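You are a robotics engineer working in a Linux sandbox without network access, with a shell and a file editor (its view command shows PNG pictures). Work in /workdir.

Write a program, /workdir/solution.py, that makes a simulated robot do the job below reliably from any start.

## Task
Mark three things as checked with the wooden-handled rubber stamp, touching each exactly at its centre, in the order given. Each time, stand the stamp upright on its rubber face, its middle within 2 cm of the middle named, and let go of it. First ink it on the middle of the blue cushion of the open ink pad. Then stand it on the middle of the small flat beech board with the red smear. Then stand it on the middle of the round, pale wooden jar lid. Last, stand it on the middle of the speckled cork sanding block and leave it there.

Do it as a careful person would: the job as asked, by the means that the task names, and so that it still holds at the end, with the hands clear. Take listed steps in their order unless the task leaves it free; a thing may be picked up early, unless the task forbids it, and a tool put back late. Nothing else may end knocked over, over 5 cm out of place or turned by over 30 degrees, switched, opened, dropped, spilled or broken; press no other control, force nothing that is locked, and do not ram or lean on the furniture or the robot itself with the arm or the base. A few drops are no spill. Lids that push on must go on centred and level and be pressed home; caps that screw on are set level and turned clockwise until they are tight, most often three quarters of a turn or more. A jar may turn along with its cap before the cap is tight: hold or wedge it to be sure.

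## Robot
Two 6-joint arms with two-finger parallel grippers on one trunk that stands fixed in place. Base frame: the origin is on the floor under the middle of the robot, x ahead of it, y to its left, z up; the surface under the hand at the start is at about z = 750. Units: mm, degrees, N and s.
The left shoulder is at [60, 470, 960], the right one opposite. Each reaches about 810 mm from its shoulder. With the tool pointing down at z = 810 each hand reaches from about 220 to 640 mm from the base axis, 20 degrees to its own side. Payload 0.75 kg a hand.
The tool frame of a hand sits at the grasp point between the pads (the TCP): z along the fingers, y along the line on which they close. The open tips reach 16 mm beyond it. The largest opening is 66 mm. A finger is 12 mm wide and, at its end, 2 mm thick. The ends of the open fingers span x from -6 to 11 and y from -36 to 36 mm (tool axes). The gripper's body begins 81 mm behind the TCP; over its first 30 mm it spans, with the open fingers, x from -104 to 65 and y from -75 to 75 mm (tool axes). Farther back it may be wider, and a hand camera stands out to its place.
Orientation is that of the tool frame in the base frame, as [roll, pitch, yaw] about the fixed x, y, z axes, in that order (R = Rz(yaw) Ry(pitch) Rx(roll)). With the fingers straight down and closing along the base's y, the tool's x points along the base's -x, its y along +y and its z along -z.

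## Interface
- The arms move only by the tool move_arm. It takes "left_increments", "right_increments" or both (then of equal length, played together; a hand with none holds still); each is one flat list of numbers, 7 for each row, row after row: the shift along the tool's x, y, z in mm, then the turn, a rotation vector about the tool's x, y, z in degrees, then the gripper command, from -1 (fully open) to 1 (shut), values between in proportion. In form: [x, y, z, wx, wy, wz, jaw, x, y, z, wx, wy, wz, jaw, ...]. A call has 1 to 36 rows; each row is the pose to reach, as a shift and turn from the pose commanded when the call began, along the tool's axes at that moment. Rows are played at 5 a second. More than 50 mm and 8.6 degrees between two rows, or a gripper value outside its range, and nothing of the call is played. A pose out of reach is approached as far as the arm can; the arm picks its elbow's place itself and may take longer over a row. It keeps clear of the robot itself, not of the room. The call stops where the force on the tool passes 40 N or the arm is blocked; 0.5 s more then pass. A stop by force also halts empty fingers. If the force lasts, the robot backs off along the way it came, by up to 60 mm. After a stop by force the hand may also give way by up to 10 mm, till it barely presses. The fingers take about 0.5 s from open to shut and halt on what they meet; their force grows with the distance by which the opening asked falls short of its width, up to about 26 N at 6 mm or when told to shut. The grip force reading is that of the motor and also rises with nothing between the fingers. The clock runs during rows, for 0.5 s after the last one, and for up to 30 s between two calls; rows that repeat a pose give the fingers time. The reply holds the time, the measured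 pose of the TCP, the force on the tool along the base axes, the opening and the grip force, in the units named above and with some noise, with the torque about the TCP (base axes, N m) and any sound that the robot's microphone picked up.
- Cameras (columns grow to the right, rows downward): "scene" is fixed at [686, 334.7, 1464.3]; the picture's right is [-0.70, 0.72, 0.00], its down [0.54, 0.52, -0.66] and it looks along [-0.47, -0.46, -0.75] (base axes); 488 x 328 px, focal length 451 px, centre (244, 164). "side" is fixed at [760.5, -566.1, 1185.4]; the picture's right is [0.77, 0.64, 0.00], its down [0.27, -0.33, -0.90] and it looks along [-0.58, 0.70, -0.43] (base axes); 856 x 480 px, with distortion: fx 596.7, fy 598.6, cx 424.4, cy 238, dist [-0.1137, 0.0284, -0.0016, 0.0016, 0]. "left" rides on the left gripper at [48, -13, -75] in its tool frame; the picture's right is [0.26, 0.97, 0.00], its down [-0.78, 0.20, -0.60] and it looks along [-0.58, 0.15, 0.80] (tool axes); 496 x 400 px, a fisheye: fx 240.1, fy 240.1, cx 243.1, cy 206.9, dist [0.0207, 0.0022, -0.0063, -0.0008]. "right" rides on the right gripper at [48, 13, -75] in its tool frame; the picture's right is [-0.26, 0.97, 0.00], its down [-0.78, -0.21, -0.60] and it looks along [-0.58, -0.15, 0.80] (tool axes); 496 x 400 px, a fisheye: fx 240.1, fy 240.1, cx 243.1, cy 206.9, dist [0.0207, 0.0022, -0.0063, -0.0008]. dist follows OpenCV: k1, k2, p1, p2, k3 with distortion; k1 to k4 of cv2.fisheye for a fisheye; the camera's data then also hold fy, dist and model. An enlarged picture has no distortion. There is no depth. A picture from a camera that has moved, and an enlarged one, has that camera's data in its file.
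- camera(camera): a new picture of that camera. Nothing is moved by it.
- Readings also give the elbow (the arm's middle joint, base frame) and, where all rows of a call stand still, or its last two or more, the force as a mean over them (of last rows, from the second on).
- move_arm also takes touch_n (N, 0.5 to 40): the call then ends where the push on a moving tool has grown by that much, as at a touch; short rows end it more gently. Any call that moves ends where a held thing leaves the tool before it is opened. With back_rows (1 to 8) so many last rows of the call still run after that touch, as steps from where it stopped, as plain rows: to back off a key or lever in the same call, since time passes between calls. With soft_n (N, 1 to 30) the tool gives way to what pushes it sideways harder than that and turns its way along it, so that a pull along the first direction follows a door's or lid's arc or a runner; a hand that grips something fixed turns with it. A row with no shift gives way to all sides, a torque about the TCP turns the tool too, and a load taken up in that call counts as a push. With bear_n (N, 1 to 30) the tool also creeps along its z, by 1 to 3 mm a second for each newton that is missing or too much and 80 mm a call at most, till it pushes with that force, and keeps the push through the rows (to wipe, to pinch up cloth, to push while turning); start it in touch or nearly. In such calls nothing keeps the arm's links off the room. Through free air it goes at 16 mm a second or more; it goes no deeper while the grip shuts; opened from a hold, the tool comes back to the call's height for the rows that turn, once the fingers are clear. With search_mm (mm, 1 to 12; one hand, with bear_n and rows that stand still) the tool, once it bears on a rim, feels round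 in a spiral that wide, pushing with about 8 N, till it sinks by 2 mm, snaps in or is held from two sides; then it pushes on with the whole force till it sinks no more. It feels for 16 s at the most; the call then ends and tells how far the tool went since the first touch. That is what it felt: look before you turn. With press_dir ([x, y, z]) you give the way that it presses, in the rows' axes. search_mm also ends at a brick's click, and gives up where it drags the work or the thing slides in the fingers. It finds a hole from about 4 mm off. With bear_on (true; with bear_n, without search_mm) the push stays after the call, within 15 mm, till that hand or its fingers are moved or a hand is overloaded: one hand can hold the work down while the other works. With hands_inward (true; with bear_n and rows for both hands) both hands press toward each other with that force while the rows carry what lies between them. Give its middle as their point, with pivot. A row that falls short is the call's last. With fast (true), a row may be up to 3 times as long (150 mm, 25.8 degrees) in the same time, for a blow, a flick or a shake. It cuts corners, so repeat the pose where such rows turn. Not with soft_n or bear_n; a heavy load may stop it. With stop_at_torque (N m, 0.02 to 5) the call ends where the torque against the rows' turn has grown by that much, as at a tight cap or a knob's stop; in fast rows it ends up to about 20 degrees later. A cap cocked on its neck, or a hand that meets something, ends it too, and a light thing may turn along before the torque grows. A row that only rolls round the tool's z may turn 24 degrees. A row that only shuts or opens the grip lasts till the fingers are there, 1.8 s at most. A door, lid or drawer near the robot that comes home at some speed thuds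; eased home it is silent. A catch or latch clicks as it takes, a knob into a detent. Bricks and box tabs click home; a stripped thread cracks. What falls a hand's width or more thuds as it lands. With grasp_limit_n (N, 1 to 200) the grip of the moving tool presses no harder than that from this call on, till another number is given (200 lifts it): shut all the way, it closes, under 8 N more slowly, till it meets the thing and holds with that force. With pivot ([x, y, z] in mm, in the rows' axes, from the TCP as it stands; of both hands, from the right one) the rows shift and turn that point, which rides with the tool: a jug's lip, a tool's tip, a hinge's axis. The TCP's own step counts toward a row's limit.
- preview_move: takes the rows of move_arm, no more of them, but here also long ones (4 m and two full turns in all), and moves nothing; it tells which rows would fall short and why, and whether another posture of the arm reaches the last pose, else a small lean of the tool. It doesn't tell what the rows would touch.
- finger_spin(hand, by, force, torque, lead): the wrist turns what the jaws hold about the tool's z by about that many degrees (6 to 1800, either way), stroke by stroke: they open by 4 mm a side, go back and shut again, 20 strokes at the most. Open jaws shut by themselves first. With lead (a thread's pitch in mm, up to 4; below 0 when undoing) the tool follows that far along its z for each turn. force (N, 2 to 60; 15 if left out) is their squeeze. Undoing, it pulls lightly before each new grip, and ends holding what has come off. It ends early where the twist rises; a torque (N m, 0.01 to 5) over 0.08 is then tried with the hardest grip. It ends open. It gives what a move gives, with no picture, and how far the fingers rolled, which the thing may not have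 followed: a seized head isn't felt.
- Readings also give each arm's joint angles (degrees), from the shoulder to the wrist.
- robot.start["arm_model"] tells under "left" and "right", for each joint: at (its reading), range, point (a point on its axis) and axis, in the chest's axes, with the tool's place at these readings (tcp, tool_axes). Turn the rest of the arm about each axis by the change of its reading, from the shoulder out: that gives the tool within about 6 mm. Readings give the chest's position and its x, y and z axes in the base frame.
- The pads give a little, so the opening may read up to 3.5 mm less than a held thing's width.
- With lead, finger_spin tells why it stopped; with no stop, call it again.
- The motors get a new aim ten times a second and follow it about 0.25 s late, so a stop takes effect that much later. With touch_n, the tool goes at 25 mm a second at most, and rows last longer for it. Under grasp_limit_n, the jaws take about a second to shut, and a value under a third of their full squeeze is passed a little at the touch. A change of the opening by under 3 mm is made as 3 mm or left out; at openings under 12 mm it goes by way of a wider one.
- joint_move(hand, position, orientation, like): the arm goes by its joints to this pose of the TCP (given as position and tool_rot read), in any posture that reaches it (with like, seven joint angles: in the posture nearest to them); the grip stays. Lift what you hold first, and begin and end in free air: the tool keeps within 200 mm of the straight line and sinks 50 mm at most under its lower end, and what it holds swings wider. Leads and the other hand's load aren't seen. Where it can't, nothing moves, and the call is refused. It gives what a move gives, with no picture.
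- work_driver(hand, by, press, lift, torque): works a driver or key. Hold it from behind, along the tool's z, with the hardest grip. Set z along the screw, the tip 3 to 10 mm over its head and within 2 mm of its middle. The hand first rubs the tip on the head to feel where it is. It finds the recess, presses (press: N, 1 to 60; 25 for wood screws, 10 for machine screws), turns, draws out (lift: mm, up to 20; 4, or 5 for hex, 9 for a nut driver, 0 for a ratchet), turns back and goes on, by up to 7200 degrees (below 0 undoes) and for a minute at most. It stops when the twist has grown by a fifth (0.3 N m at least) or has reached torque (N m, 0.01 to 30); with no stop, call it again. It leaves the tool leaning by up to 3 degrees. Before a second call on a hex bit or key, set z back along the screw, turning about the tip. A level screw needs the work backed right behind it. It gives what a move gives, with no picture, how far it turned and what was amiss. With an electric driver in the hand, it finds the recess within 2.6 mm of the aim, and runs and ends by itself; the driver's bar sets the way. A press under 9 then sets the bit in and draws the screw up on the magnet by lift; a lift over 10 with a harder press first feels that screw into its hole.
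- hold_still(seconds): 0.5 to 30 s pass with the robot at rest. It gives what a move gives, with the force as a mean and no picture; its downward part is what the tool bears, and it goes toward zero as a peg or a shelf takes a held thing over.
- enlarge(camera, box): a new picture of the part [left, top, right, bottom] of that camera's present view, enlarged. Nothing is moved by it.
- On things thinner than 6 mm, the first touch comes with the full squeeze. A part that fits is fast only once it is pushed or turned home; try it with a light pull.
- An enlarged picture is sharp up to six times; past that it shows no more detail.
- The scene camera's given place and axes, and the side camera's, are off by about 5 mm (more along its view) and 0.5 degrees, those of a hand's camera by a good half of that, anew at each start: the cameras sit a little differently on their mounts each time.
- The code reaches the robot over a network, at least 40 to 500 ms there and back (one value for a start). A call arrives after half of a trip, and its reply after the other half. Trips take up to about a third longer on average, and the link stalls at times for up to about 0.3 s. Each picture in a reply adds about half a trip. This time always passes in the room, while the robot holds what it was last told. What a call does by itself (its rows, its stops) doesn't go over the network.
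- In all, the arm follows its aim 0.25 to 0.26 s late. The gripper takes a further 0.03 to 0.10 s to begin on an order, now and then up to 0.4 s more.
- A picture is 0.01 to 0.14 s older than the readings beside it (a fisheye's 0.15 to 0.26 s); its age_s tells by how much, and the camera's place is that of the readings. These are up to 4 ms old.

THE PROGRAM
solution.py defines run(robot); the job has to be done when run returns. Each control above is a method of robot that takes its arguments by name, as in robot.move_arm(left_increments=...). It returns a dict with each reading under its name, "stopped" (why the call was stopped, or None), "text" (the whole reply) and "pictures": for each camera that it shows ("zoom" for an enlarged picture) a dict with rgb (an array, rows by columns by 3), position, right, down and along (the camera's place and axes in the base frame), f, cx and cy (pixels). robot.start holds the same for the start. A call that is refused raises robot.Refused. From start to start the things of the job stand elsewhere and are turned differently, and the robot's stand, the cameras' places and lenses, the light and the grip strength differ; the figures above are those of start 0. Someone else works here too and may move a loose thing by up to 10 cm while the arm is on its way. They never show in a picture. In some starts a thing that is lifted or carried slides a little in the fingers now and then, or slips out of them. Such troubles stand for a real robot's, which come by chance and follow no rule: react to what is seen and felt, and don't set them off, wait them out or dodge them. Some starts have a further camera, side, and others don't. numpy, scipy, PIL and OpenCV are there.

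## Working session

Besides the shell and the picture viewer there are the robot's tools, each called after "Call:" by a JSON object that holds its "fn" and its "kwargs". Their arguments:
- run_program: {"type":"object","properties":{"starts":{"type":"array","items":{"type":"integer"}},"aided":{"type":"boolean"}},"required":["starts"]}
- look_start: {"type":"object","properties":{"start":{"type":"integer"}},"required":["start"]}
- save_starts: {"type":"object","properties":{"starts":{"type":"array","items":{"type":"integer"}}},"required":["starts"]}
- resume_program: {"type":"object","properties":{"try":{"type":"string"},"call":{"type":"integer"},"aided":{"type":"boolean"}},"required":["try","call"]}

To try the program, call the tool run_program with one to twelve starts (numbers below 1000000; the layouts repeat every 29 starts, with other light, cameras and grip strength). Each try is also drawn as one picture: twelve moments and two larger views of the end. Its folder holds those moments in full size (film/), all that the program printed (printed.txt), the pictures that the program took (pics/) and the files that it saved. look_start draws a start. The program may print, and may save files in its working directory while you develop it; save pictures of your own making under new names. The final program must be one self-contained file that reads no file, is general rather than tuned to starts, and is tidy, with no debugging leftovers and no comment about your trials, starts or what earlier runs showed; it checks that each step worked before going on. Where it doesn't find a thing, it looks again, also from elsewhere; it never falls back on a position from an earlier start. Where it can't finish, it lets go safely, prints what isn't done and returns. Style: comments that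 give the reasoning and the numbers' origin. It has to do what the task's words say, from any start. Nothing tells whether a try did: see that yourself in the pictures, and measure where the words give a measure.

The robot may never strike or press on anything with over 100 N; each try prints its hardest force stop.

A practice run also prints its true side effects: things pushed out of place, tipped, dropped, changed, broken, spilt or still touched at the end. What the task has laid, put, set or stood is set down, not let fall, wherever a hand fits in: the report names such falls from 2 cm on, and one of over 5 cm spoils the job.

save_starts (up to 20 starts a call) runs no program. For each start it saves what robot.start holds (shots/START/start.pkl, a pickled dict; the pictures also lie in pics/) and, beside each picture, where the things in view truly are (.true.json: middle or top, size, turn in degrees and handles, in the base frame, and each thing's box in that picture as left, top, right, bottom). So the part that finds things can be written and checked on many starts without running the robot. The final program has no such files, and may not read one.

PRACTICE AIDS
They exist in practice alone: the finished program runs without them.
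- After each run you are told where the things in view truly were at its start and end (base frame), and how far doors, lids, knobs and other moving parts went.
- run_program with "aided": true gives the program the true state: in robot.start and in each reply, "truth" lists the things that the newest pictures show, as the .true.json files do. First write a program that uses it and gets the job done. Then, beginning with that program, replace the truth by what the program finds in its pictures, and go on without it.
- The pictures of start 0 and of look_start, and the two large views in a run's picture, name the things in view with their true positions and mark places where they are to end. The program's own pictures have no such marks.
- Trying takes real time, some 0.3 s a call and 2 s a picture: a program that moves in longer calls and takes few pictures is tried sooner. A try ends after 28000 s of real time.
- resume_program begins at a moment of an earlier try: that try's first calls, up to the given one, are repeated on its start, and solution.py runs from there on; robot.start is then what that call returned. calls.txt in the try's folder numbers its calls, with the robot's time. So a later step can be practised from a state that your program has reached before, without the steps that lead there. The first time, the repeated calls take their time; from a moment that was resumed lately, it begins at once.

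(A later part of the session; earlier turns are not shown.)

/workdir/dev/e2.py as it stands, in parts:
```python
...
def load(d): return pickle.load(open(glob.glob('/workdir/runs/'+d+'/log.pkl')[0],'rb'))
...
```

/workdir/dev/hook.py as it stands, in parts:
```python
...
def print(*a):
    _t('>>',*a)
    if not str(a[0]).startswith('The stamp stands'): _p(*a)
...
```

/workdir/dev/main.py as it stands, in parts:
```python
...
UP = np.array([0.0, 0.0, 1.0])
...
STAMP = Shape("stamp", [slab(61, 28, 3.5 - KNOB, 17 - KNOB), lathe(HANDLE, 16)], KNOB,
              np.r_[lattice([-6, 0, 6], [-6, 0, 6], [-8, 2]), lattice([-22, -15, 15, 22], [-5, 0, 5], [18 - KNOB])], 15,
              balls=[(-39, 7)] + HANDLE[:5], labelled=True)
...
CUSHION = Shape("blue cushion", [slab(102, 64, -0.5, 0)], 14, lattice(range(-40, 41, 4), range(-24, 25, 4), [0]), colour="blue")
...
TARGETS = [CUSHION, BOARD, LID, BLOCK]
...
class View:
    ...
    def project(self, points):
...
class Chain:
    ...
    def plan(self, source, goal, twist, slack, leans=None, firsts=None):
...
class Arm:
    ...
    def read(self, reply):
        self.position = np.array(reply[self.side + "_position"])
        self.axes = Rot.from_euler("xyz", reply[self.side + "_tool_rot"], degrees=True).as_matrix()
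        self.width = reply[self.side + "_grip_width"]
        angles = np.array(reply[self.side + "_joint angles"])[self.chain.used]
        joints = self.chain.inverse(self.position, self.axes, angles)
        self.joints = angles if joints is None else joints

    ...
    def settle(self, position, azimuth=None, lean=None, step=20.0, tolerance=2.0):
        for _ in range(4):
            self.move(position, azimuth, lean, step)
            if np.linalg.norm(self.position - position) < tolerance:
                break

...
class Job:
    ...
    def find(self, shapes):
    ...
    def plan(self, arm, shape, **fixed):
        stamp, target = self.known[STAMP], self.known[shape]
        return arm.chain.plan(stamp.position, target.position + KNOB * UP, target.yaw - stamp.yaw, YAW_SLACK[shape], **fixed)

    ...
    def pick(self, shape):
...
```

Call:
{"fn": "run_program", "kwargs": {"starts": [29,30,31,32], "aided": true}}

```text
start 29: the program ran to its end; ended at 159 s after 134 calls; force stops 0; side effects: none; picture: runs/014_start29/film.png
truly, at the start (base frame, mm): rubber stamp middle [396.0, -32.0, 789.0], turned -90.0 degrees; ink pad top [390.0, 80.0, 764.0], turned 82.0 degrees; beech base board middle [511.0, 16.0, 756.0], turned -138.0 degrees; lid middle [480.0, -110.0, 763.0], turned -90.0 degrees; sanding block middle [315.0, -116.0, 765.0], turned -66.0 degrees; sponge middle [370.0, -350.0, 766.0]; ink pad middle [354.0, 85.0, 758.0], turned 82.0 degrees; oil dish middle [590.0, -400.0, 773.0], turned -90.0 degrees; spray bottle trigger middle [740.0, -233.0, 975.0], turned to -0.0 degrees (shut 0.0, open 20.0); kitchen scale tare button middle [624.0, -125.0, 769.0], slid to -0.0 (shut 0.0, open 2.0); large brass pulley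 middle [510.0, 190.0, 756.0], turned -82.0 degrees; cleaning cloth middle [403.0, -504.0, 751.0], its own corners [[304.0, -410.0, 751.0], [308.0, -598.0, 751.0], [496.0, -595.0, 751.0], [492.0, -407.0, 751.0]], 100% lying open; large brass pulley middle [555.0, 130.0, 756.0], turned -104.0 degrees; spray bottle middle [740.0, -270.0, 885.0], turned -90.0 degrees; windmill sails middle [679.0, 180.0, 959.0], turned to -0.0 degrees (shut 0.0, open 360.0); green five-hole strip middle [605.0, 80.0, 750.0], turned -102.0 degrees
truly, at the end (base frame, mm): rubber stamp middle [317.0, -113.0, 819.0], turned -67.0 degrees; ink pad top [390.0, 80.0, 764.0], turned 82.0 degrees; beech base board middle [511.0, 16.0, 756.0], turned -138.0 degrees; lid middle [480.0, -110.0, 763.0], turned -90.0 degrees; sanding block middle [315.0, -116.0, 765.0], turned -66.0 degrees; sponge middle [370.0, -350.0, 766.0]; long steel bolt middle [338.0, 455.0, 757.0], turned -70.0 degrees; wooden sorting tray middle [400.0, 430.0, 763.0], turned -90.0 degrees; cleaning cloth middle [403.0, -504.0, 751.0], its own corners [[304.0, -410.0, 751.0], [308.0, -598.0, 751.0], [496.0, -595.0, 751.0], [492.0, -407.0, 751.0]], 100% lying open; green five-hole strip middle [424.0, 519.0, 754.0], turned -82.0 degrees; pick-up magnet middle [550.0, 490.0, 764.0], turned -90.0 degrees; oil dish middle [590.0, -400.0, 773.0], turned -90.0 degrees; large brass pulley middle [510.0, 190.0, 756.0], turned -82.0 degrees; green triangular bracket middle [455.0, 618.0, 756.0], turned -55.0 degrees; ink pad middle [354.0, 85.0, 758.0], turned 82.0 degrees; windmill sails middle [679.0, 180.0, 959.0], turned to -0.0 degrees (shut 0.0, open 360.0)
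truly, parts that move: spray bottle trigger turns from 0 (shut) to 20 (open) degrees: -0 at the start, -0 to -0 on the way, -0 at the end; kitchen scale tare button slides from 0 (shut) to 2 (open) mm: -0 at the start, -0 to -0 on the way, -0 at the end; windmill sails turns from 0 (shut) to 360 (open) degrees: -0 at the start, -0 to -0 on the way, -0 at the end; winding key turns from 0 (shut) to 360 (open) degrees: 0 at the start, 0 to 0 on the way, 0 at the end; brake lever turns from 0 (shut) to 30 (open) degrees: -0 at the start, -0 to -0 on the way, -0 at the end
FAULT ('drop', 1, 0.5, 0.0, 1)
Trying again: injected drop.
seen/true 4/6 9/8 5/7 1/4

start 30: the program ran to its end; ended at 436 s after 291 calls; force stops 0; side effects: stamp tipped; stamp on the floor; stamp was dropped, not set down; picture: runs/014_start30/film.png
truly, at the start (base frame, mm): rubber stamp middle [347.0, 12.0, 789.0], turned -90.0 degrees; ink pad top [377.0, 172.0, 764.0], turned -92.0 degrees; beech base board middle [485.0, 35.0, 756.0], turned 22.0 degrees; lid middle [530.0, -110.0, 763.0], turned -90.0 degrees; sanding block middle [381.0, -99.0, 765.0], turned -145.0 degrees; sponge middle [420.0, -350.0, 766.0]; ink pad middle [413.0, 171.0, 758.0], turned -92.0 degrees; large brass pulley middle [560.0, 190.0, 756.0], turned -82.0 degrees; long steel bolt middle [532.0, 260.0, 753.0], turned 50.0 degrees; kitchen scale tare button middle [674.0, -125.0, 769.0], slid to -0.0 (shut 0.0, open 2.0); large brass pulley middle [605.0, 130.0, 756.0], turned -104.0 degrees; cleaning cloth middle [453.0, -504.0, 751.0], its own corners [[354.0, -411.0, 751.0], [358.0, -598.0, 751.0], [546.0, -595.0, 751.0], [542.0, -408.0, 751.0]], 100% lying open; oil dish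 middle [640.0, -400.0, 773.0], turned -90.0 degrees; windmill sails middle [729.0, 180.0, 959.0], turned to -0.0 degrees (shut 0.0, open 360.0); wooden sorting tray middle [450.0, 430.0, 763.0], turned -90.0 degrees; spray bottle trigger middle [790.0, -234.0, 975.0], turned to -0.0 degrees (shut 0.0, open 20.0)
truly, at the end (base frame, mm): rubber stamp middle [250.0, 175.0, 16.0], turned -11.0 degrees; ink pad top [377.0, 172.0, 764.0], turned -92.0 degrees; beech base board middle [485.0, 35.0, 756.0], turned 22.0 degrees; lid middle [530.0, -110.0, 763.0], turned -90.0 degrees; sanding block middle [381.0, -99.0, 765.0], turned -145.0 degrees; sponge middle [420.0, -350.0, 766.0]; long steel bolt middle [388.0, 455.0, 757.0], turned -70.0 degrees; wooden sorting tray middle [450.0, 430.0, 763.0], turned -90.0 degrees; square brass nut middle [385.0, 536.0, 755.0], turned -40.0 degrees; square brass nut middle [392.0, 545.0, 755.0], turned -80.0 degrees; cleaning cloth middle [453.0, -504.0, 751.0], its own corners [[354.0, -411.0, 751.0], [358.0, -598.0, 751.0], [546.0, -595.0, 751.0], [542.0, -408.0, 751.0]], 100% lying open; green five-hole strip middle [474.0, 519.0, 754.0], turned -82.0 degrees; red five-hole strip middle [502.0, 520.0, 754.0], turned -96.0 degrees; ink pad middle [413.0, 171.0, 758.0], turned -92.0 degrees; long steel bolt middle [532.0, 260.0, 753.0], turned 50.0 degrees; square brass nut middle [450.0, 598.0, 751.0], turned -65.0 degrees
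truly, parts that move: kitchen scale tare button slides from 0 (shut) to 2 (open) mm: -0 at the start, -0 to -0 on the way, -0 at the end; windmill sails turns from 0 (shut) to 360 (open) degrees: -0 at the start, -0 to -0 on the way, -0 at the end; spray bottle trigger turns from 0 (shut) to 20 (open) degrees: -0 at the start, -0 to -0 on the way, -0 at the end; winding key turns from 0 (shut) to 360 (open) degrees: 0 at the start, 0 to 0 on the way, 0 at the end; brake lever turns from 0 (shut) to 30 (open) degrees: -0 at the start, -0 to -0 on the way, -0 at the end
FAULT ('drop', 0, 0.3, 0.0, 1)
Trying again: injected drop.
Trying again: can't find the stamp.
Trying again: the stamp isn't where it was.
Trying again: the stamp isn't where it was.
Trying again: the stamp isn't where it was.
Trying again: can't find the stamp.
Trying again: can't find the stamp.
Trying again: can't find the stamp.
Not done: standing the stamp on the blue cushion, the beech board, the jar lid, the cork block.
seen/true

start 31: the program ran to its end; ended at 142 s after 123 calls; force stops 0; side effects: none; picture: runs/014_start31/film.png
truly, at the start (base frame, mm): rubber stamp middle [417.0, 9.0, 789.0], turned -90.0 degrees; ink pad top [353.0, 203.0, 764.0], turned -94.0 degrees; beech base board middle [526.0, 5.0, 756.0], turned -168.0 degrees; lid middle [530.0, -110.0, 763.0], turned -90.0 degrees; sanding block middle [372.0, -136.0, 765.0], turned 3.0 degrees; sponge middle [420.0, -350.0, 766.0]; ink pad middle [389.0, 201.0, 758.0], turned -94.0 degrees; kitchen scale tare button middle [674.0, -125.0, 769.0], slid to -0.0 (shut 0.0, open 2.0); long steel bolt middle [532.0, 260.0, 753.0], turned 50.0 degrees; large brass pulley middle [560.0, 190.0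, 756.0], turned -82.0 degrees; cleaning cloth middle [453.0, -504.0, 751.0], its own corners [[354.0, -411.0, 751.0], [358.0, -598.0, 751.0], [546.0, -595.0, 751.0], [542.0, -408.0, 751.0]], 100% lying open; oil dish middle [640.0, -400.0, 773.0], turned -90.0 degrees; large brass pulley middle [605.0, 130.0, 756.0], turned -104.0 degrees; windmill sails middle [729.0, 180.0, 959.0], turned to -0.0 degrees (shut 0.0, open 360.0); wooden sorting tray middle [450.0, 430.0, 763.0], turned -90.0 degrees; spray bottle trigger middle [790.0, -234.0, 975.0], turned to -0.0 degrees (shut 0.0, open 20.0)
truly, at the end (base frame, mm): rubber stamp middle [370.0, -132.0, 819.0], turned -168.0 degrees; ink pad top [353.0, 203.0, 764.0], turned -94.0 degrees; beech base board middle [526.0, 5.0, 756.0], turned -168.0 degrees; lid middle [530.0, -110.0, 763.0], turned -90.0 degrees; sanding block middle [372.0, -136.0, 765.0], turned 3.0 degrees; sponge middle [420.0, -350.0, 766.0]; wooden sorting tray middle [450.0, 430.0, 763.0], turned -90.0 degrees; cleaning cloth middle [453.0, -504.0, 751.0], its own corners [[354.0, -411.0, 751.0], [358.0, -598.0, 751.0], [546.0, -595.0, 751.0], [542.0, -408.0, 751.0]], 100% lying open; ink pad middle [389.0, 201.0, 758.0], turned -94.0 degrees; green five-hole strip middle [474.0, 519.0, 754.0], turned -82.0 degrees; red five-hole strip middle [502.0, 520.0, 754.0], turned -96.0 degrees; long steel bolt middle [532.0, 260.0, 753.0], turned 50.0 degrees; pick-up magnet middle [600.0, 490.0, 764.0], turned -90.0 degrees; large brass pulley middle [560.0, 190.0, 756.0], turned -82.0 degrees; oil dish middle [640.0, -400.0, 773.0], turned -90.0 degrees; windmill sails middle [729.0, 180.0, 959.0], turned to -0.0 degrees (shut 0.0, open 360.0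)
truly, parts that move: kitchen scale tare button slides from 0 (shut) to 2 (open) mm: -0 at the start, -0 to -0 on the way, -0 at the end; windmill sails turns from 0 (shut) to 360 (open) degrees: -0 at the start, -0 to -0 on the way, -0 at the end; spray bottle trigger turns from 0 (shut) to 20 (open) degrees: -0 at the start, -0 to -0 on the way, -0 at the end; winding key turns from 0 (shut) to 360 (open) degrees: 0 at the start, 0 to 0 on the way, 0 at the end
FAULT ('stamp', 0, 70, -60, 20)
Trying again: the stamp isn't where it was.
FAULT ('target', 1, -60, 75, 25)
FAULT ('target', 3, 80, 50, -30)
seen/true 7/8 1/3 3/4 8/4

start 32: the program ran to its end; ended at 241 s after 144 calls; force stops 1, the hardest at 40 N; side effects: none; picture: runs/014_start32/film.png
truly, at the start (base frame, mm): rubber stamp middle [321.0, 40.0, 789.0], turned -90.0 degrees; ink pad top [326.0, 233.0, 764.0], turned -177.0 degrees; beech base board middle [480.0, 0.0, 756.0], turned -9.0 degrees; lid middle [480.0, -110.0, 763.0], turned -90.0 degrees; sanding block middle [339.0, -56.0, 765.0], turned -169.0 degrees; ink pad middle [328.0, 197.0, 758.0], turned -177.0 degrees; large brass pulley middle [510.0, 190.0, 756.0], turned -82.0 degrees; long steel bolt middle [482.0, 260.0, 753.0], turned 50.0 degrees; sponge middle [370.0, -350.0, 766.0]; large brass pulley middle [555.0, 130.0, 756.0], turned -104.0 degrees; windmill sails middle [679.0, 180.0, 959.0], turned to -0.0 degrees (shut 0.0, open 360.0); green five-hole strip middle [605.0, 80.0, 750.0], turned -102.0 degrees; kitchen scale tare button middle [624.0, -125.0, 769.0], slid to -0.0 (shut 0.0, open 2.0); wooden sorting tray middle [400.0, 430.0, 763.0], turned -90.0 degrees; long steel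 bolt middle [338.0, 455.0, 757.0], turned -70.0 degrees; spray bottle trigger middle [740.0, -233.0, 975.0], turned to -0.0 degrees (shut 0.0, open 20.0)
truly, at the end (base frame, mm): rubber stamp middle [336.0, -56.0, 819.0], turned 0.0 degrees; ink pad top [326.0, 233.0, 764.0], turned -177.0 degrees; beech base board middle [480.0, 0.0, 756.0], turned -9.0 degrees; lid middle [480.0, -110.0, 763.0], turned -90.0 degrees; sanding block middle [339.0, -56.0, 765.0], turned -169.0 degrees; sponge middle [370.0, -350.0, 766.0]; wooden sorting tray middle [400.0, 430.0, 763.0], turned -90.0 degrees; cleaning cloth middle [403.0, -504.0, 751.0], its own corners [[304.0, -411.0, 751.0], [308.0, -598.0, 751.0], [496.0, -595.0, 751.0], [492.0, -408.0, 751.0]], 100% lying open; ink pad middle [328.0, 197.0, 758.0], turned -177.0 degrees; long steel bolt middle [482.0, 260.0, 753.0], turned 50.0 degrees; oil dish middle [590.0, -400.0, 773.0], turned -90.0 degrees; large brass pulley middle [510.0, 190.0, 756.0], turned -82.0 degrees; windmill sails middle [679.0, 180.0, 959.0], turned to -0.0 degrees (shut 0.0, open 360.0); large brass pulley middle [555.0, 130.0, 756.0], turned -104.0 degrees; spray bottle trigger middle [740.0, -233.0, 975.0], turned to -0.0 degrees (shut 0.0, open 20.0); green pulley middle [685.0, 318.0, 755.0], turned -90.0 degrees
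truly, parts that move: windmill sails turns from 0 (shut) to 360 (open) degrees: -0 at the start, -0 to -0 on the way, -0 at the end; kitchen scale tare button slides from 0 (shut) to 2 (open) mm: -0 at the start, -0 to -0 on the way, -0 at the end; spray bottle trigger turns from 0 (shut) to 20 (open) degrees: -0 at the start, -0 to -0 on the way, -0 at the end; winding key turns from 0 (shut) to 360 (open) degrees: 0 at the start, 0 to 0 on the way, 0 at the end; hoist lead screw turns from 0 (shut) to 360 (open) degrees: -0 at the start, -0 to -0 on the way, -0 at the end; hoist drive shaft turns from 0 (shut) to 360 (open) degrees: -0 at the start, -0 to -0 on the way, -0 at the end
FAULT ('target', 0, -30, -95, 25)
Trying again: the left arm was stopped: stopped in row 3 (left hand): the force on the tool passed its limit at 40 N (the readings are from after the stop) (hand on the robot's body); the commanded pose is now the measured one.
FAULT ('stamp', 2, -50, 40, 0)
FAULT ('target', 2, -90, 30)
seen/true 3/2 11/9 6/7 3/3
```

```bash
cd /workdir; grep -n -A45 FAULT runs/014_start30/trace.txt | cut -c1-260 | head -90
```

```text
25:34s >> FAULT ('drop', 0, 0.3, 0.0, 1)
26-36s after drop [369.4  85.1 861.1] 0.0 {'name': 'rubber stamp', 'centre': [250.0, 175.0, 16.0], 'size': [62.0, 32.0, 78.0], 'yaw': -11.0, 'tilt': 89, 'foot_top_z': [-1.0, 32.0], 'handles': [[246.0, 154.0, 16.0]], 'c': array([250., 175.,  16.])}
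27-36s >> Trying again: injected drop.
28-38s   grip -1.0 65.9
29-39s VIEW 10 _stamp/scan ('left', array([359.2,  99. , 926.5]), -48, 11, 65.9)
30-42s VIEW 11 find/scan ('left', array([389.2, 150.7, 968.3]), -44, 0, 65.9)
31-42s VIEW 12 find/scan/close_up ('left', array([389.2, 150.7, 968.3]), -44, 0, 65.9)
32-42s     NOT FOUND stamp [501.3 -57.  836. ] [(0.37, 1.0), (0.34, 0.84), (0.32, 0.81), (0.3, 1.0)]
33-42s VIEW 13 find/scan/close_up ('left', array([389.2, 150.7, 968.3]), -44, 0, 65.9)
34-42s     NOT FOUND stamp [479.7  66.7 823. ] []
35-42s VIEW 14 find/scan/close_up ('left', array([389.2, 150.7, 968.3]), -44, 0, 65.9)
36-42s     NOT FOUND stamp [504.7 -69.1 836. ] [(0.38, 1.0), (0.35, 0.86), (0.32, 0.88), (0.31, 1.0)]
37-50s VIEW 15 find/scan ('right', array([ 390.5, -129.8,  970.6]), 46, 0, 65.9)
38-50s VIEW 16 find/scan/close_up ('right', array([ 390.5, -129.8,  970.6]), 46, 0, 65.9)
39-50s     NOT FOUND stamp [449.2   4.  823. ] []
40-50s VIEW 17 find/scan/close_up ('right', array([ 390.5, -129.8,  970.6]), 46, 0, 65.9)
41-50s     NOT FOUND stamp [ 376.6 -121.8  841. ] [(0.4, 1.0), (0.32, 1.0), (0.31, 1.0), (0.3, 1.0)]
42-50s VIEW 18 find/scan/close_up ('right', array([ 390.5, -129.8,  970.6]), 46, 0, 65.9)
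43-50s     NOT FOUND stamp [473.6  -1.4 823. ] []
44-59s VIEW 19 find/scan ('left', array([359. ,  31.3, 966.4]), -56, 10, 65.9)
45-59s VIEW 20 find/scan/close_up ('left', array([359. ,  31.3, 966.4]), -56, 10, 65.9)
46-59s     NOT FOUND stamp [490.5 -82.3 836. ] [(0.35, 1.0), (0.33, 1.0), (0.31, 1.0), (0.26, 1.0)]
47-59s VIEW 21 find/scan/close_up ('left', array([359. ,  31.3, 966.4]), -56, 10, 65.9)
48-59s     NOT FOUND stamp [497.7 -66.4 836. ] [(0.33, 1.0), (0.32, 1.0), (0.3, 1.0), (0.24, 1.0)]
49-59s VIEW 22 find/scan/close_up ('left', array([359. ,  31.3, 966.4]), -56, 10, 65.9)
50-59s     NOT FOUND stamp [478.  -85.9 836. ] [(0.33, 1.0), (0.28, 1.0), (0.27, 1.0), (0.26, 1.0)]
51-64s VIEW 23 find/scan None
52-64s VIEW 24 find/scan/close_up None
53-64s     NOT FOUND stamp [520.8  27.3 823. ] [(0.34, 1.0), (0.33, 1.0), (0.25, 1.0), (0.19, 1.0)]
54-64s VIEW 25 find/scan/close_up None
55-64s     NOT FOUND stamp [426.4 -88.4 841. ] []
56-64s VIEW 26 find/scan/close_up None
57-64s     NOT FOUND stamp [378.1 -83.  841. ] []
58-64s VIEW 27 find/scan None
59-72s VIEW 28 find/scan ('right', array([350.7, -29.9, 961.6]), 57, 15, 65.9)
60-72s VIEW 29 find/scan/close_up ('right', array([350.7, -29.9, 961.6]), 57, 15, 65.9)
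61-72s     NOT FOUND stamp [483.9 -79.3 836. ] []
62-80s VIEW 30 find/scan ('left', array([465.7, 112.4, 957. ]), -42, 20, 65.9)
63-87s VIEW 31 find/scan ('right', array([ 476.7, -138.2,  962. ]), 39, 15, 65.9)
64-94s VIEW 32 find/scan ('left', array([300.4, 153.8, 970.4]), -53, 0, 65.9)
65-94s VIEW 33 find/scan/close_up ('left', array([300.4, 153.8, 970.4]), -53, 0, 65.9)
66-94s     NOT FOUND stamp [481.7 -62.9 836. ] [(0.37, 1.0), (0.34, 1.0), (0.3, 1.0), (0.27, 1.0)]
67-94s VIEW 34 find/scan/close_up ('left', array([300.4, 153.8, 970.4]), -53, 0, 65.9)
68-94s     NOT FOUND stamp [440.3  53.6 823. ] []
69-94s VIEW 35 find/scan/close_up ('left', array([300.4, 153.8, 970.4]), -53, 0, 65.9)
70-94s     NOT FOUND stamp [469.6 328.1 811. ] []
```

View /workdir/runs/014_start30/film.png

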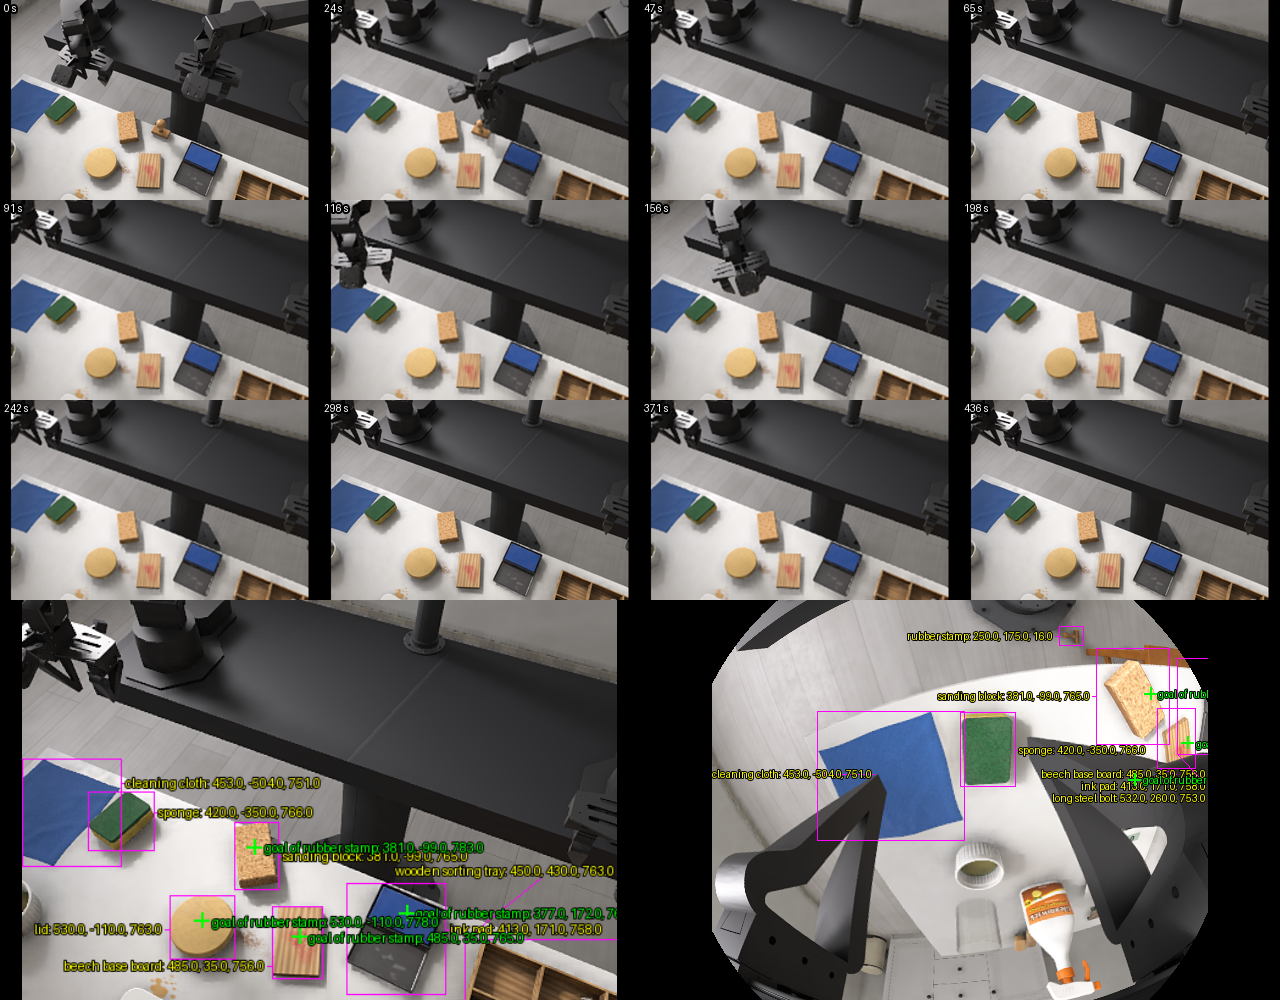

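```bash
cd /workdir; cat > dev/exp1.py <<'E'

def _run(robot):
    job=Job(robot); job.find(TARGETS+[STAMP])
    job.plan=lambda arm,shape,**k: Job.plan(job,arm,shape,**{'leans':[0.0],**k})
    job.pick(CUSHION); a=job.arm
    def tell(tag):
        r=a.robot.camera(camera=a.side); t=_T['rubber stamp']
        print(tag,'w',a.width,'F',r.get(a.side+'_grasp_force'),'tilt',t.get('tilt'),'knob',(np.array(t['handles'][0])-a.position)@a.axes)
    a.settle(a.position+20*UP); tell('lifted')
    a.settle(a.position+10*UP,lean=70); tell('leant')
    row=lambda j:[0,0,0,0,0,0,j]
    for f in (12,8,6,4,3,2,1.5,1):
        r=a.robot.move_arm(**{a.side+'_increments':row(1)*10},grasp_limit_n=f); a.read(r); tell('limit %s %s %s'%(f,r[a.side+'_grasp_force'],r['stopped']))
E
cat dev/main.py dev/hook.py dev/exp1.py > solution.py
```

```text
(no output)
```

Call:
{"fn": "run_program", "kwargs": {"starts": [29,34], "aided": true}}

```text
start 29: the program crashed; ended at 22 s after 14 calls; force stops 0; side effects: none; picture: runs/015_start29/film.png
truly, at the start (base frame, mm): rubber stamp middle [396.0, -32.0, 789.0], turned -90.0 degrees; ink pad top [390.0, 80.0, 764.0], turned 82.0 degrees; beech base board middle [511.0, 16.0, 756.0], turned -138.0 degrees; lid middle [480.0, -110.0, 763.0], turned -90.0 degrees; sanding block middle [315.0, -116.0, 765.0], turned -66.0 degrees; sponge middle [370.0, -350.0, 766.0]; ink pad middle [354.0, 85.0, 758.0], turned 82.0 degrees; oil dish middle [590.0, -400.0, 773.0], turned -90.0 degrees; spray bottle trigger middle [740.0, -233.0, 975.0], turned to -0.0 degrees (shut 0.0, open 20.0); kitchen scale tare button middle [624.0, -125.0, 769.0], slid to -0.0 (shut 0.0, open 2.0); large brass pulley middle [510.0, 190.0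, 756.0], turned -82.0 degrees; cleaning cloth middle [403.0, -504.0, 751.0], its own corners [[304.0, -410.0, 751.0], [308.0, -598.0, 751.0], [496.0, -595.0, 751.0], [492.0, -407.0, 751.0]], 100% lying open; large brass pulley middle [555.0, 130.0, 756.0], turned -104.0 degrees; spray bottle middle [740.0, -270.0, 885.0], turned -90.0 degrees; windmill sails middle [679.0, 180.0, 959.0], turned to -0.0 degrees (shut 0.0, open 360.0); green five-hole strip middle [605.0, 80.0, 750.0], turned -102.0 degrees
truly, at the end (base frame, mm): rubber stamp middle [396.0, -32.0, 789.0], turned -90.0 degrees; ink pad top [390.0, 80.0, 764.0], turned 82.0 degrees; beech base board middle [511.0, 16.0, 756.0], turned -138.0 degrees; lid middle [480.0, -110.0, 763.0], turned -90.0 degrees; sanding block middle [315.0, -116.0, 765.0], turned -66.0 degrees; ink pad middle [354.0, 85.0, 758.0], turned 82.0 degrees; sponge middle [370.0, -350.0, 766.0]; cleaning cloth middle [403.0, -504.0, 751.0], its own corners [[304.0, -410.0, 751.0], [308.0, -598.0, 751.0], [496.0, -595.0, 751.0], [492.0, -407.0, 751.0]], 100% lying open; large brass pulley middle [510.0, 190.0, 756.0], turned -82.0 degrees; large brass pulley middle [555.0, 130.0, 756.0], turned -104.0 degrees; green five-hole strip middle [605.0, 80.0, 750.0], turned -102.0 degrees; long steel bolt middle [482.0, 260.0, 753.0], turned 50.0 degrees; oil dish middle [590.0, -400.0, 773.0], turned -90.0 degrees; windmill sails middle [679.0, 180.0, 959.0], turned to -0.0 degrees (shut 0.0, open 360.0); kitchen scale tare button middle [624.0, -125.0, 769.0], slid to -0.0 (shut 0.0, open 2.0); winding key middle [720.0, 117.0, 802.0], turned to 0.0 degrees (shut 0.0, open 360.0)
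truly, parts that move: spray bottle trigger turns from 0 (shut) to 20 (open) degrees: -0 at the start, -0 to -0 on the way, -0 at the end; kitchen scale tare button slides from 0 (shut) to 2 (open) mm: -0 at the start, -0 to -0 on the way, -0 at the end; windmill sails turns from 0 (shut) to 360 (open) degrees: -0 at the start, -0 to -0 on the way, -0 at the end; winding key turns from 0 (shut) to 360 (open) degrees: 0 at the start, 0 to 0 on the way, 0 at the end
seen/true
Traceback (most recent call last):
  File "solution.py", line 892, in run
    try: _run(_Robot(robot))
         ~~~~^^^^^^^^^^^^^^^
  File "solution.py", line 898, in _run
    job.pick(CUSHION); a=job.arm
    ~~~~~~~~^^^^^^^^^
  File "solution.py", line 649, in pick
    view, stamp = self.approach(shape)
                  ~~~~~~~~~~~~~^^^^^^^
  File "solution.py", line 637, in approach
    arm.settle(knob - 100 * pointing(azimuth, lean), azimuth, lean, step=30, tolerance=6)
    ~~~~~~~~~~^^^^^^^^^^^^^^^^^^^^^^^^^^^^^^^^^^^^^^^^^^^^^^^^^^^^^^^^^^^^^^^^^^^^^^^^^^^
  File "solution.py", line 881, in w
    r=f(self,*a,**k); after(self,r,*a); return r
  File "solution.py", line 496, in settle
    self.move(position, azimuth, lean, step)
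    ~~~~~~~~~^^^^^^^^^^^^^^^^^^^^^^^^^^^^^^^
  File "solution.py", line 482, in move
    raise Setback(f"the {self.side} arm can't reach {np.round(pose[:3])}")
<run_path>.Setback: the left arm can't reach [408. -34. 911.]

start 34: the program ran to its end; ended at 62 s after 46 calls; force stops 0; side effects: stamp tipped; stamp is still touched; picture: runs/015_start34/film.png
truly, at the start (base frame, mm): rubber stamp middle [406.0, 72.0, 789.0], turned -90.0 degrees; ink pad top [454.0, 195.0, 764.0], turned 104.0 degrees; beech base board middle [494.0, 39.0, 756.0], turned 98.0 degrees; lid middle [530.0, -110.0, 763.0], turned -90.0 degrees; sanding block middle [383.0, -135.0, 765.0], turned -100.0 degrees; ink pad middle [419.0, 187.0, 758.0], turned 104.0 degrees; sponge middle [420.0, -350.0, 766.0]; large brass pulley middle [560.0, 190.0, 756.0], turned -82.0 degrees; long steel bolt middle [532.0, 260.0, 753.0], turned 50.0 degrees; large brass pulley middle [605.0, 130.0, 756.0], turned -104.0 degrees; windmill sails middle [729.0, 180.0, 959.0], turned to -0.0 degrees (shut 0.0, open 360.0); green five-hole strip middle [655.0, 80.0, 750.0], turned -102.0 degrees; wooden sorting tray middle [450.0, 430.0, 763.0], turned -90.0 degrees; kitchen scale tare button middle [674.0, -125.0, 769.0], slid to -0.0 (shut 0.0, open 2.0)
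truly, at the end (base frame, mm): rubber stamp middle [405.0, 46.0, 814.0], turned -107.0 degrees; ink pad top [454.0, 195.0, 764.0], turned 104.0 degrees; beech base board middle [494.0, 39.0, 756.0], turned 98.0 degrees; lid middle [530.0, -110.0, 763.0], turned -90.0 degrees; sanding block middle [383.0, -135.0, 765.0], turned -100.0 degrees; ink pad middle [419.0, 187.0, 758.0], turned 104.0 degrees; large brass pulley middle [560.0, 190.0, 756.0], turned -82.0 degrees; large brass pulley middle [605.0, 130.0, 756.0], turned -104.0 degrees; sponge middle [420.0, -350.0, 766.0]; long steel bolt middle [532.0, 260.0, 753.0], turned 50.0 degrees; green five-hole strip middle [655.0, 80.0, 750.0], turned -102.0 degrees; cleaning cloth middle [453.0, -504.0, 751.0], its own corners [[354.0, -411.0, 751.0], [358.0, -598.0, 751.0], [546.0, -595.0, 751.0], [542.0, -408.0, 751.0]], 100% lying open; kitchen scale tare button middle [674.0, -125.0, 769.0], slid to -0.0 (shut 0.0, open 2.0); windmill sails middle [729.0, 180.0, 959.0], turned to -0.0 degrees (shut 0.0, open 360.0); winding key middle [770.0, 117.0, 802.0], turned to 0.0 degrees (shut 0.0, open 360.0); oil dish middle [640.0, -400.0, 773.0], turned -90.0 degrees
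truly, parts that move: windmill sails turns from 0 (shut) to 360 (open) degrees: -0 at the start, -0 to -0 on the way, -0 at the end; kitchen scale tare button slides from 0 (shut) to 2 (open) mm: -0 at the start, -0 to -0 on the way, -0 at the end; winding key turns from 0 (shut) to 360 (open) degrees: 0 at the start, 0 to 0 on the way, 0 at the end
lifted w 26.7 F None tilt 0 knob [ 3.6  6.9 -2.7]
leant w 26.7 F None tilt 70 knob [10.8 -8.1  1.5]
limit 12 14.1 None w 26.7 F None tilt 70 knob [ 9.9 -7.8  1.4]
limit 8 6.8 None w 27.0 F None tilt 70 knob [ 9.9 -7.7  1.5]
limit 6 7.0 None w 27.0 F None tilt 69 knob [ 9.9 -7.7  1.5]
limit 4 3.8 None w 27.2 F None tilt 66 knob [ 9.7 -7.6  1.5]
limit 3 3.9 None w 27.2 F None tilt 66 knob [ 9.7 -7.6  1.5]
limit 2 4.2 None w 27.2 F None tilt 65 knob [ 9.7 -7.6  1.5]
limit 1.5 4.6 None w 27.2 F None tilt 65 knob [ 9.7 -7.6  1.5]
limit 1 2.7 None w 27.4 F None tilt 50 knob [ 9.8 -7.8  1.7]
seen/true
```

```bash
cd /workdir; grep -n -A32 "FAULT ('target', 0" runs/014_start32/trace.txt | cut -c1-700; grep -n -i -B2 -A2 "force on" runs/014_start32/calls.txt | cut -c1-400 | head; python3 - <<'E'
import pickle
s=pickle.load(open('shots/3/start.pkl','rb')); print(s['arm_model']['left'])
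E
```

```text
26:42s >> FAULT ('target', 0, -30, -95, 25)
27-45s   settle [320.  40. 857.] [ 0.8 -0.6  0.6]
28-51s   settle [290. 142. 857.] [ 0.  -1.5  2.6]
29-51s VIEW 11 aim/look_in_hand ('left', array([290.4, 140.2, 859.6]), 35, 0, 28.1)
30-51s     inhand stamp [288.1 138.4 861.4] yaw -149 score 0.86 seen 0.97 spread 0.5 cam [-0.1  0.1 -3.8] err [-2.9 -2.6  0.4]
31-51s   hold [ 2.9 -0.2 -5.5] [  1.    0.2 -57.3] grasp [ 1.9  0.  -5.4] [  0.8   0.3 -57.3] true [-0.9  0.3 -1.4] 0
32-51s     NOT FOUND blue cushion [289.7 140.8 764. ] []
33-51s     follow blue cushion [289.7 140.8 764. ] yaw 30 score 0.00 seen 0.63 spread 30.0 cam [ 0.   0.  -3.5] err [-36.3 -92.2  -0. ]
34-54s   settle [210. 171. 843.] [2.2 0.5 1.3]
35-54s VIEW 12 deliver/seek ('left', array([212.1, 171.6, 844.3]), 35, 0, 28.1)
36-54s     locate blue cushion [323.2 234.3 764. ] yaw -174 score 0.87 seen 0.31 spread 2.2 cam [ 0.3 -0.8 -3.2] err [-2.8  1.3 -0. ]
37-58s   settle [290.  56. 843.] [ 1.4  0.8 -2.6]
38-58s VIEW 13 deliver/seek ('left', array([291.4,  57.1, 840.4]), 35, 0, 28.1)
39-58s     NOT FOUND blue cushion [289.7 140.8 764. ] []
40-63s STOP time_s: 62.6
41-left_position: [188.7, 56.4, 844.3]
42-left_tool_rot: [-178.0, 2.1, -145.7]
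43-left_contact_force: [-2.4, 13.3, -1.2]
44-left_torque: [-0.46, -0.17, -0.03]
45-left_grip_width: 27.7
46-left_grasp_force: 24.3
47-left_joint angles: [73.9, 24.4, 0.0, 98.9, -3.1, 55.4, 109.9]
48-left_elbow: [109.2, 299.0, 1209.1]
49-right_position: [339.6, -374.7, 1003.0]
50-right_tool_rot: [179.2, 0.2, -179.4]
51-right_contact_force: [4.4, 2.1, 3.4]
52-right_torque: [-0.08, 0.34, -0.01]
53-right_grip_width: 65.9
54-right_grasp_force: 0.2
55-right_joint angles: [18.3, -11.1, 0.0, 113.2, 0.8, 77.5, 17.5]
56-right_elbow: [60.9, -470.0, 1265.9]
57-left
58-63s >> Trying again: the left arm was stopped: stopped in row 3 (left hand): the force on the tool passed its limit at 40 N (the readings are from after the stop) (hand on the robot's body); the commanded pose is now the measured one.
{'at': [41.06, 10.05, 0.0, 90.02, -0.05, 80.62, 40.96], 'range': [[-175.0, 175.0], [-104.0, 70.0], [0.0, 0.0], [2.0, 178.0], [-175.0, 175.0], [-105.0, 126.0], [-175.0, 175.0]], 'point': [[60.0, 470.0, -48.1], [60.0, 470.0, 0.0], [60.0, 470.0, 0.0], [143.7, 397.1, 285.0], [292.2, 267.7, 250.0], [366.4, 203.1, 232.5], [365.5, 204.0, 127.8]], 'axis': [[0.0, 0.0, -1.0], [0.6569, 0.754, 0.0], [0.0, 0.0, 0.0], [0.6569, 0.754, 0.0], [-0.7424, 0.6467, 0.1749], [0.657, 0.7539, 0.0008], [0.0085, -0.0085, 0.9999]], 'slides': [False, False, False, False, False, False, False], 'tcp': [364.8, 204.8, 32.8], 'tool_axes': [[-1.0, 0.0011, 0.0078], [0.0011, 1.0, 0.0085], [-0.0077, 0.0085, -0.9999]]}
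```

View /workdir/runs/014_start32/film.png

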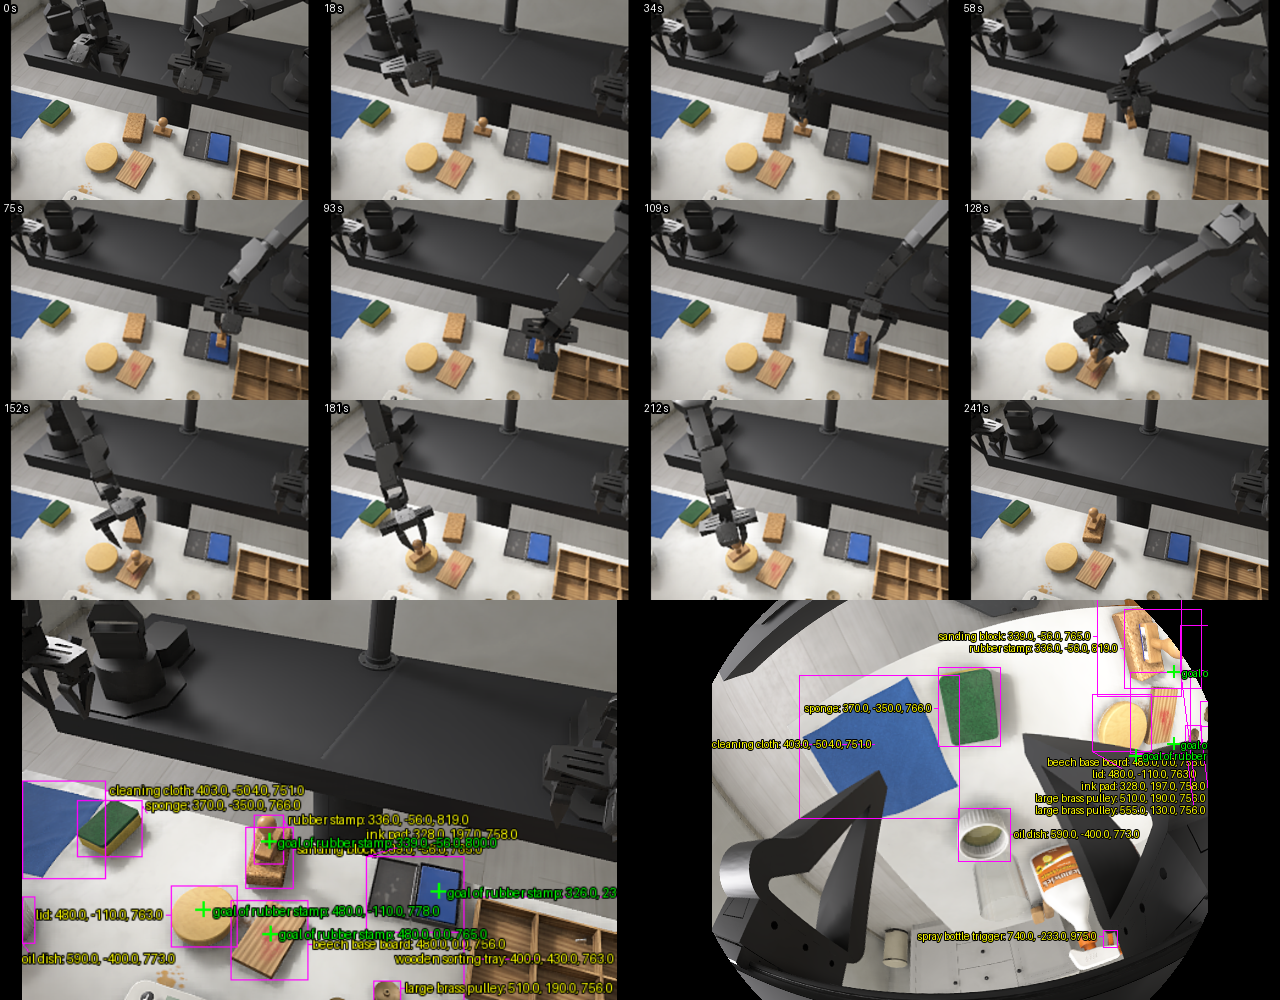

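```bash
cd /workdir; python3 - <<'E'
import cv2,numpy as np
a=cv2.imread('start0/pics/000_scene.png'); b=cv2.imread('start0/pics/000_side.png')
import pickle
s=pickle.load(open('shots/0/start.pkl','rb'))
import sys; sys.path.insert(0,'dev')
from main import *
ims=[]
for cam,k in (('scene',2),('side',1.2)):
    v=View(s['pictures'][cam]); im=cv2.resize(v.picture['rgb'][:,:,::-1],None,fx=k,fy=k)
    im=(255*(im/255.)**0.55).astype(np.uint8)
    for x,z,c in ((130,893,(0,255,0)),(150,893,(0,255,255)),(130,830,(0,0,255))):
        p=v.project(np.array([[x,y,z] for y in range(-560,561,20)],float))
        for q in p: cv2.circle(im,tuple(int(t) for t in (q+.5)*k),2,c,-1)
    ims.append(im)
w=max(i.shape[1] for i in ims)
cv2.imwrite('dev/v.png',np.vstack([cv2.copyMakeBorder(i,0,0,0,w-i.shape[1],0) for i in ims]))
E
```

```text
(no output)
```

View /workdir/dev/v.png

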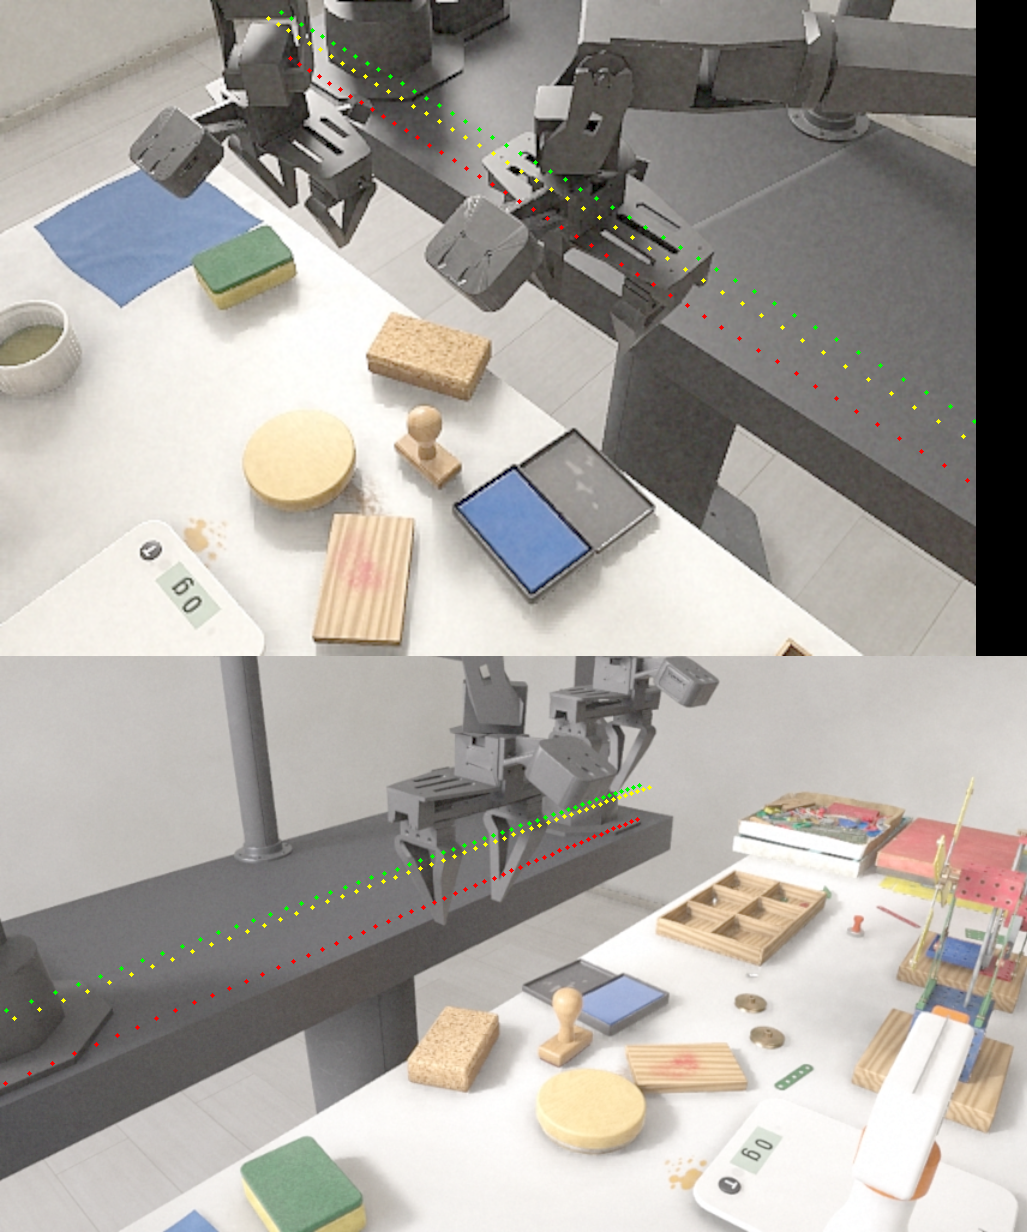

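```bash
cd /workdir; python3 - <<'E'
import pickle,sys; sys.path.insert(0,'dev')
from main import *
from scipy.optimize import least_squares
s=pickle.load(open('shots/0/start.pkl','rb'))
V={c:View(s['pictures'][c]) for c in ('scene','side')}
for nm,obs in (('top',[('scene',2,(375,137)),('scene',2,(760,383)),('scene',2,(975,527)),('side',1.2,(0,1106-656)),('side',1.2,(300,976-656)),('side',1.2,(671,818-656))]),):
    def res(p):
        out=[]
        for c,k,q in obs:
            L=V[c].project(np.array([[p[0],y,p[1]] for y in np.arange(-700,700,0.5)]))
            out.append(np.linalg.norm(L-np.array(q)/k,axis=1).min())
        return out
    r=least_squares(res,[160,830],diff_step=1e-2); print(nm,r.x,np.round(r.fun,1))
E
grep -h "VIEW" runs/01[0-3]*/trace.txt | grep -o "array(\[[^]]*\]), *[-0-9]*, *[-0-9]*" | tr -d 'array([]),' | sort -n | head -5
```

```text
top [164.20183976 829.51382148] [0.3 1.1 1.2 1.5 0.5 2.4]
266.5 -81.2 860.4 62 10
269.8 -91.2 863.6 61 10
272.9 165.5 895.1 -2 45
275.8  96.1 910.6 -40 0
277.  233.2 915.5 -2 30
```

```bash
cd /workdir; cat > dev/exp1.py <<'E'

def _run(robot):
    job=Job(robot); job.find(TARGETS+[STAMP])
    job.pick(CUSHION); a=job.arm; l0=a.lean
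    def tell(tag):
        r=a.robot.camera(camera=a.side); t=_T['rubber stamp']
        print(tag,'w',a.width,'tilt',t.get('tilt'),'knob',(np.array(t['handles'][0])-a.position)@a.axes)
    a.settle(a.position+25*UP)
    a.settle(a.position+[40,0,10],lean=75); tell('leant from %s'%l0)
    row=lambda j,z=0:[*(z*UP@a.axes),0,0,0,j]
    r=a.robot.move_arm(**{a.side+'_increments':row(1)*10},grasp_limit_n=1); a.read(r); tell('limit %s %s'%(r[a.side+'_grasp_force'],r['stopped']))
    r=a.robot.move_arm(**{a.side+'_increments':row(1)*30}); a.read(r); tell('wait %s %s'%(r[a.side+'_grasp_force'],r['stopped']))
    r=a.robot.move_arm(**{a.side+'_increments':(row(1,25)+row(1,0))*8}); a.read(r); tell('bob %s %s'%(r[a.side+'_grasp_force'],r['stopped']))
    r=a.robot.move_arm(**{a.side+'_increments':row(1)*5},grasp_limit_n=200); a.read(r); tell('firm %s %s'%(r[a.side+'_grasp_force'],r['stopped']))
E
cat dev/main.py dev/hook.py dev/exp1.py > solution.py
```

```text
(no output)
```

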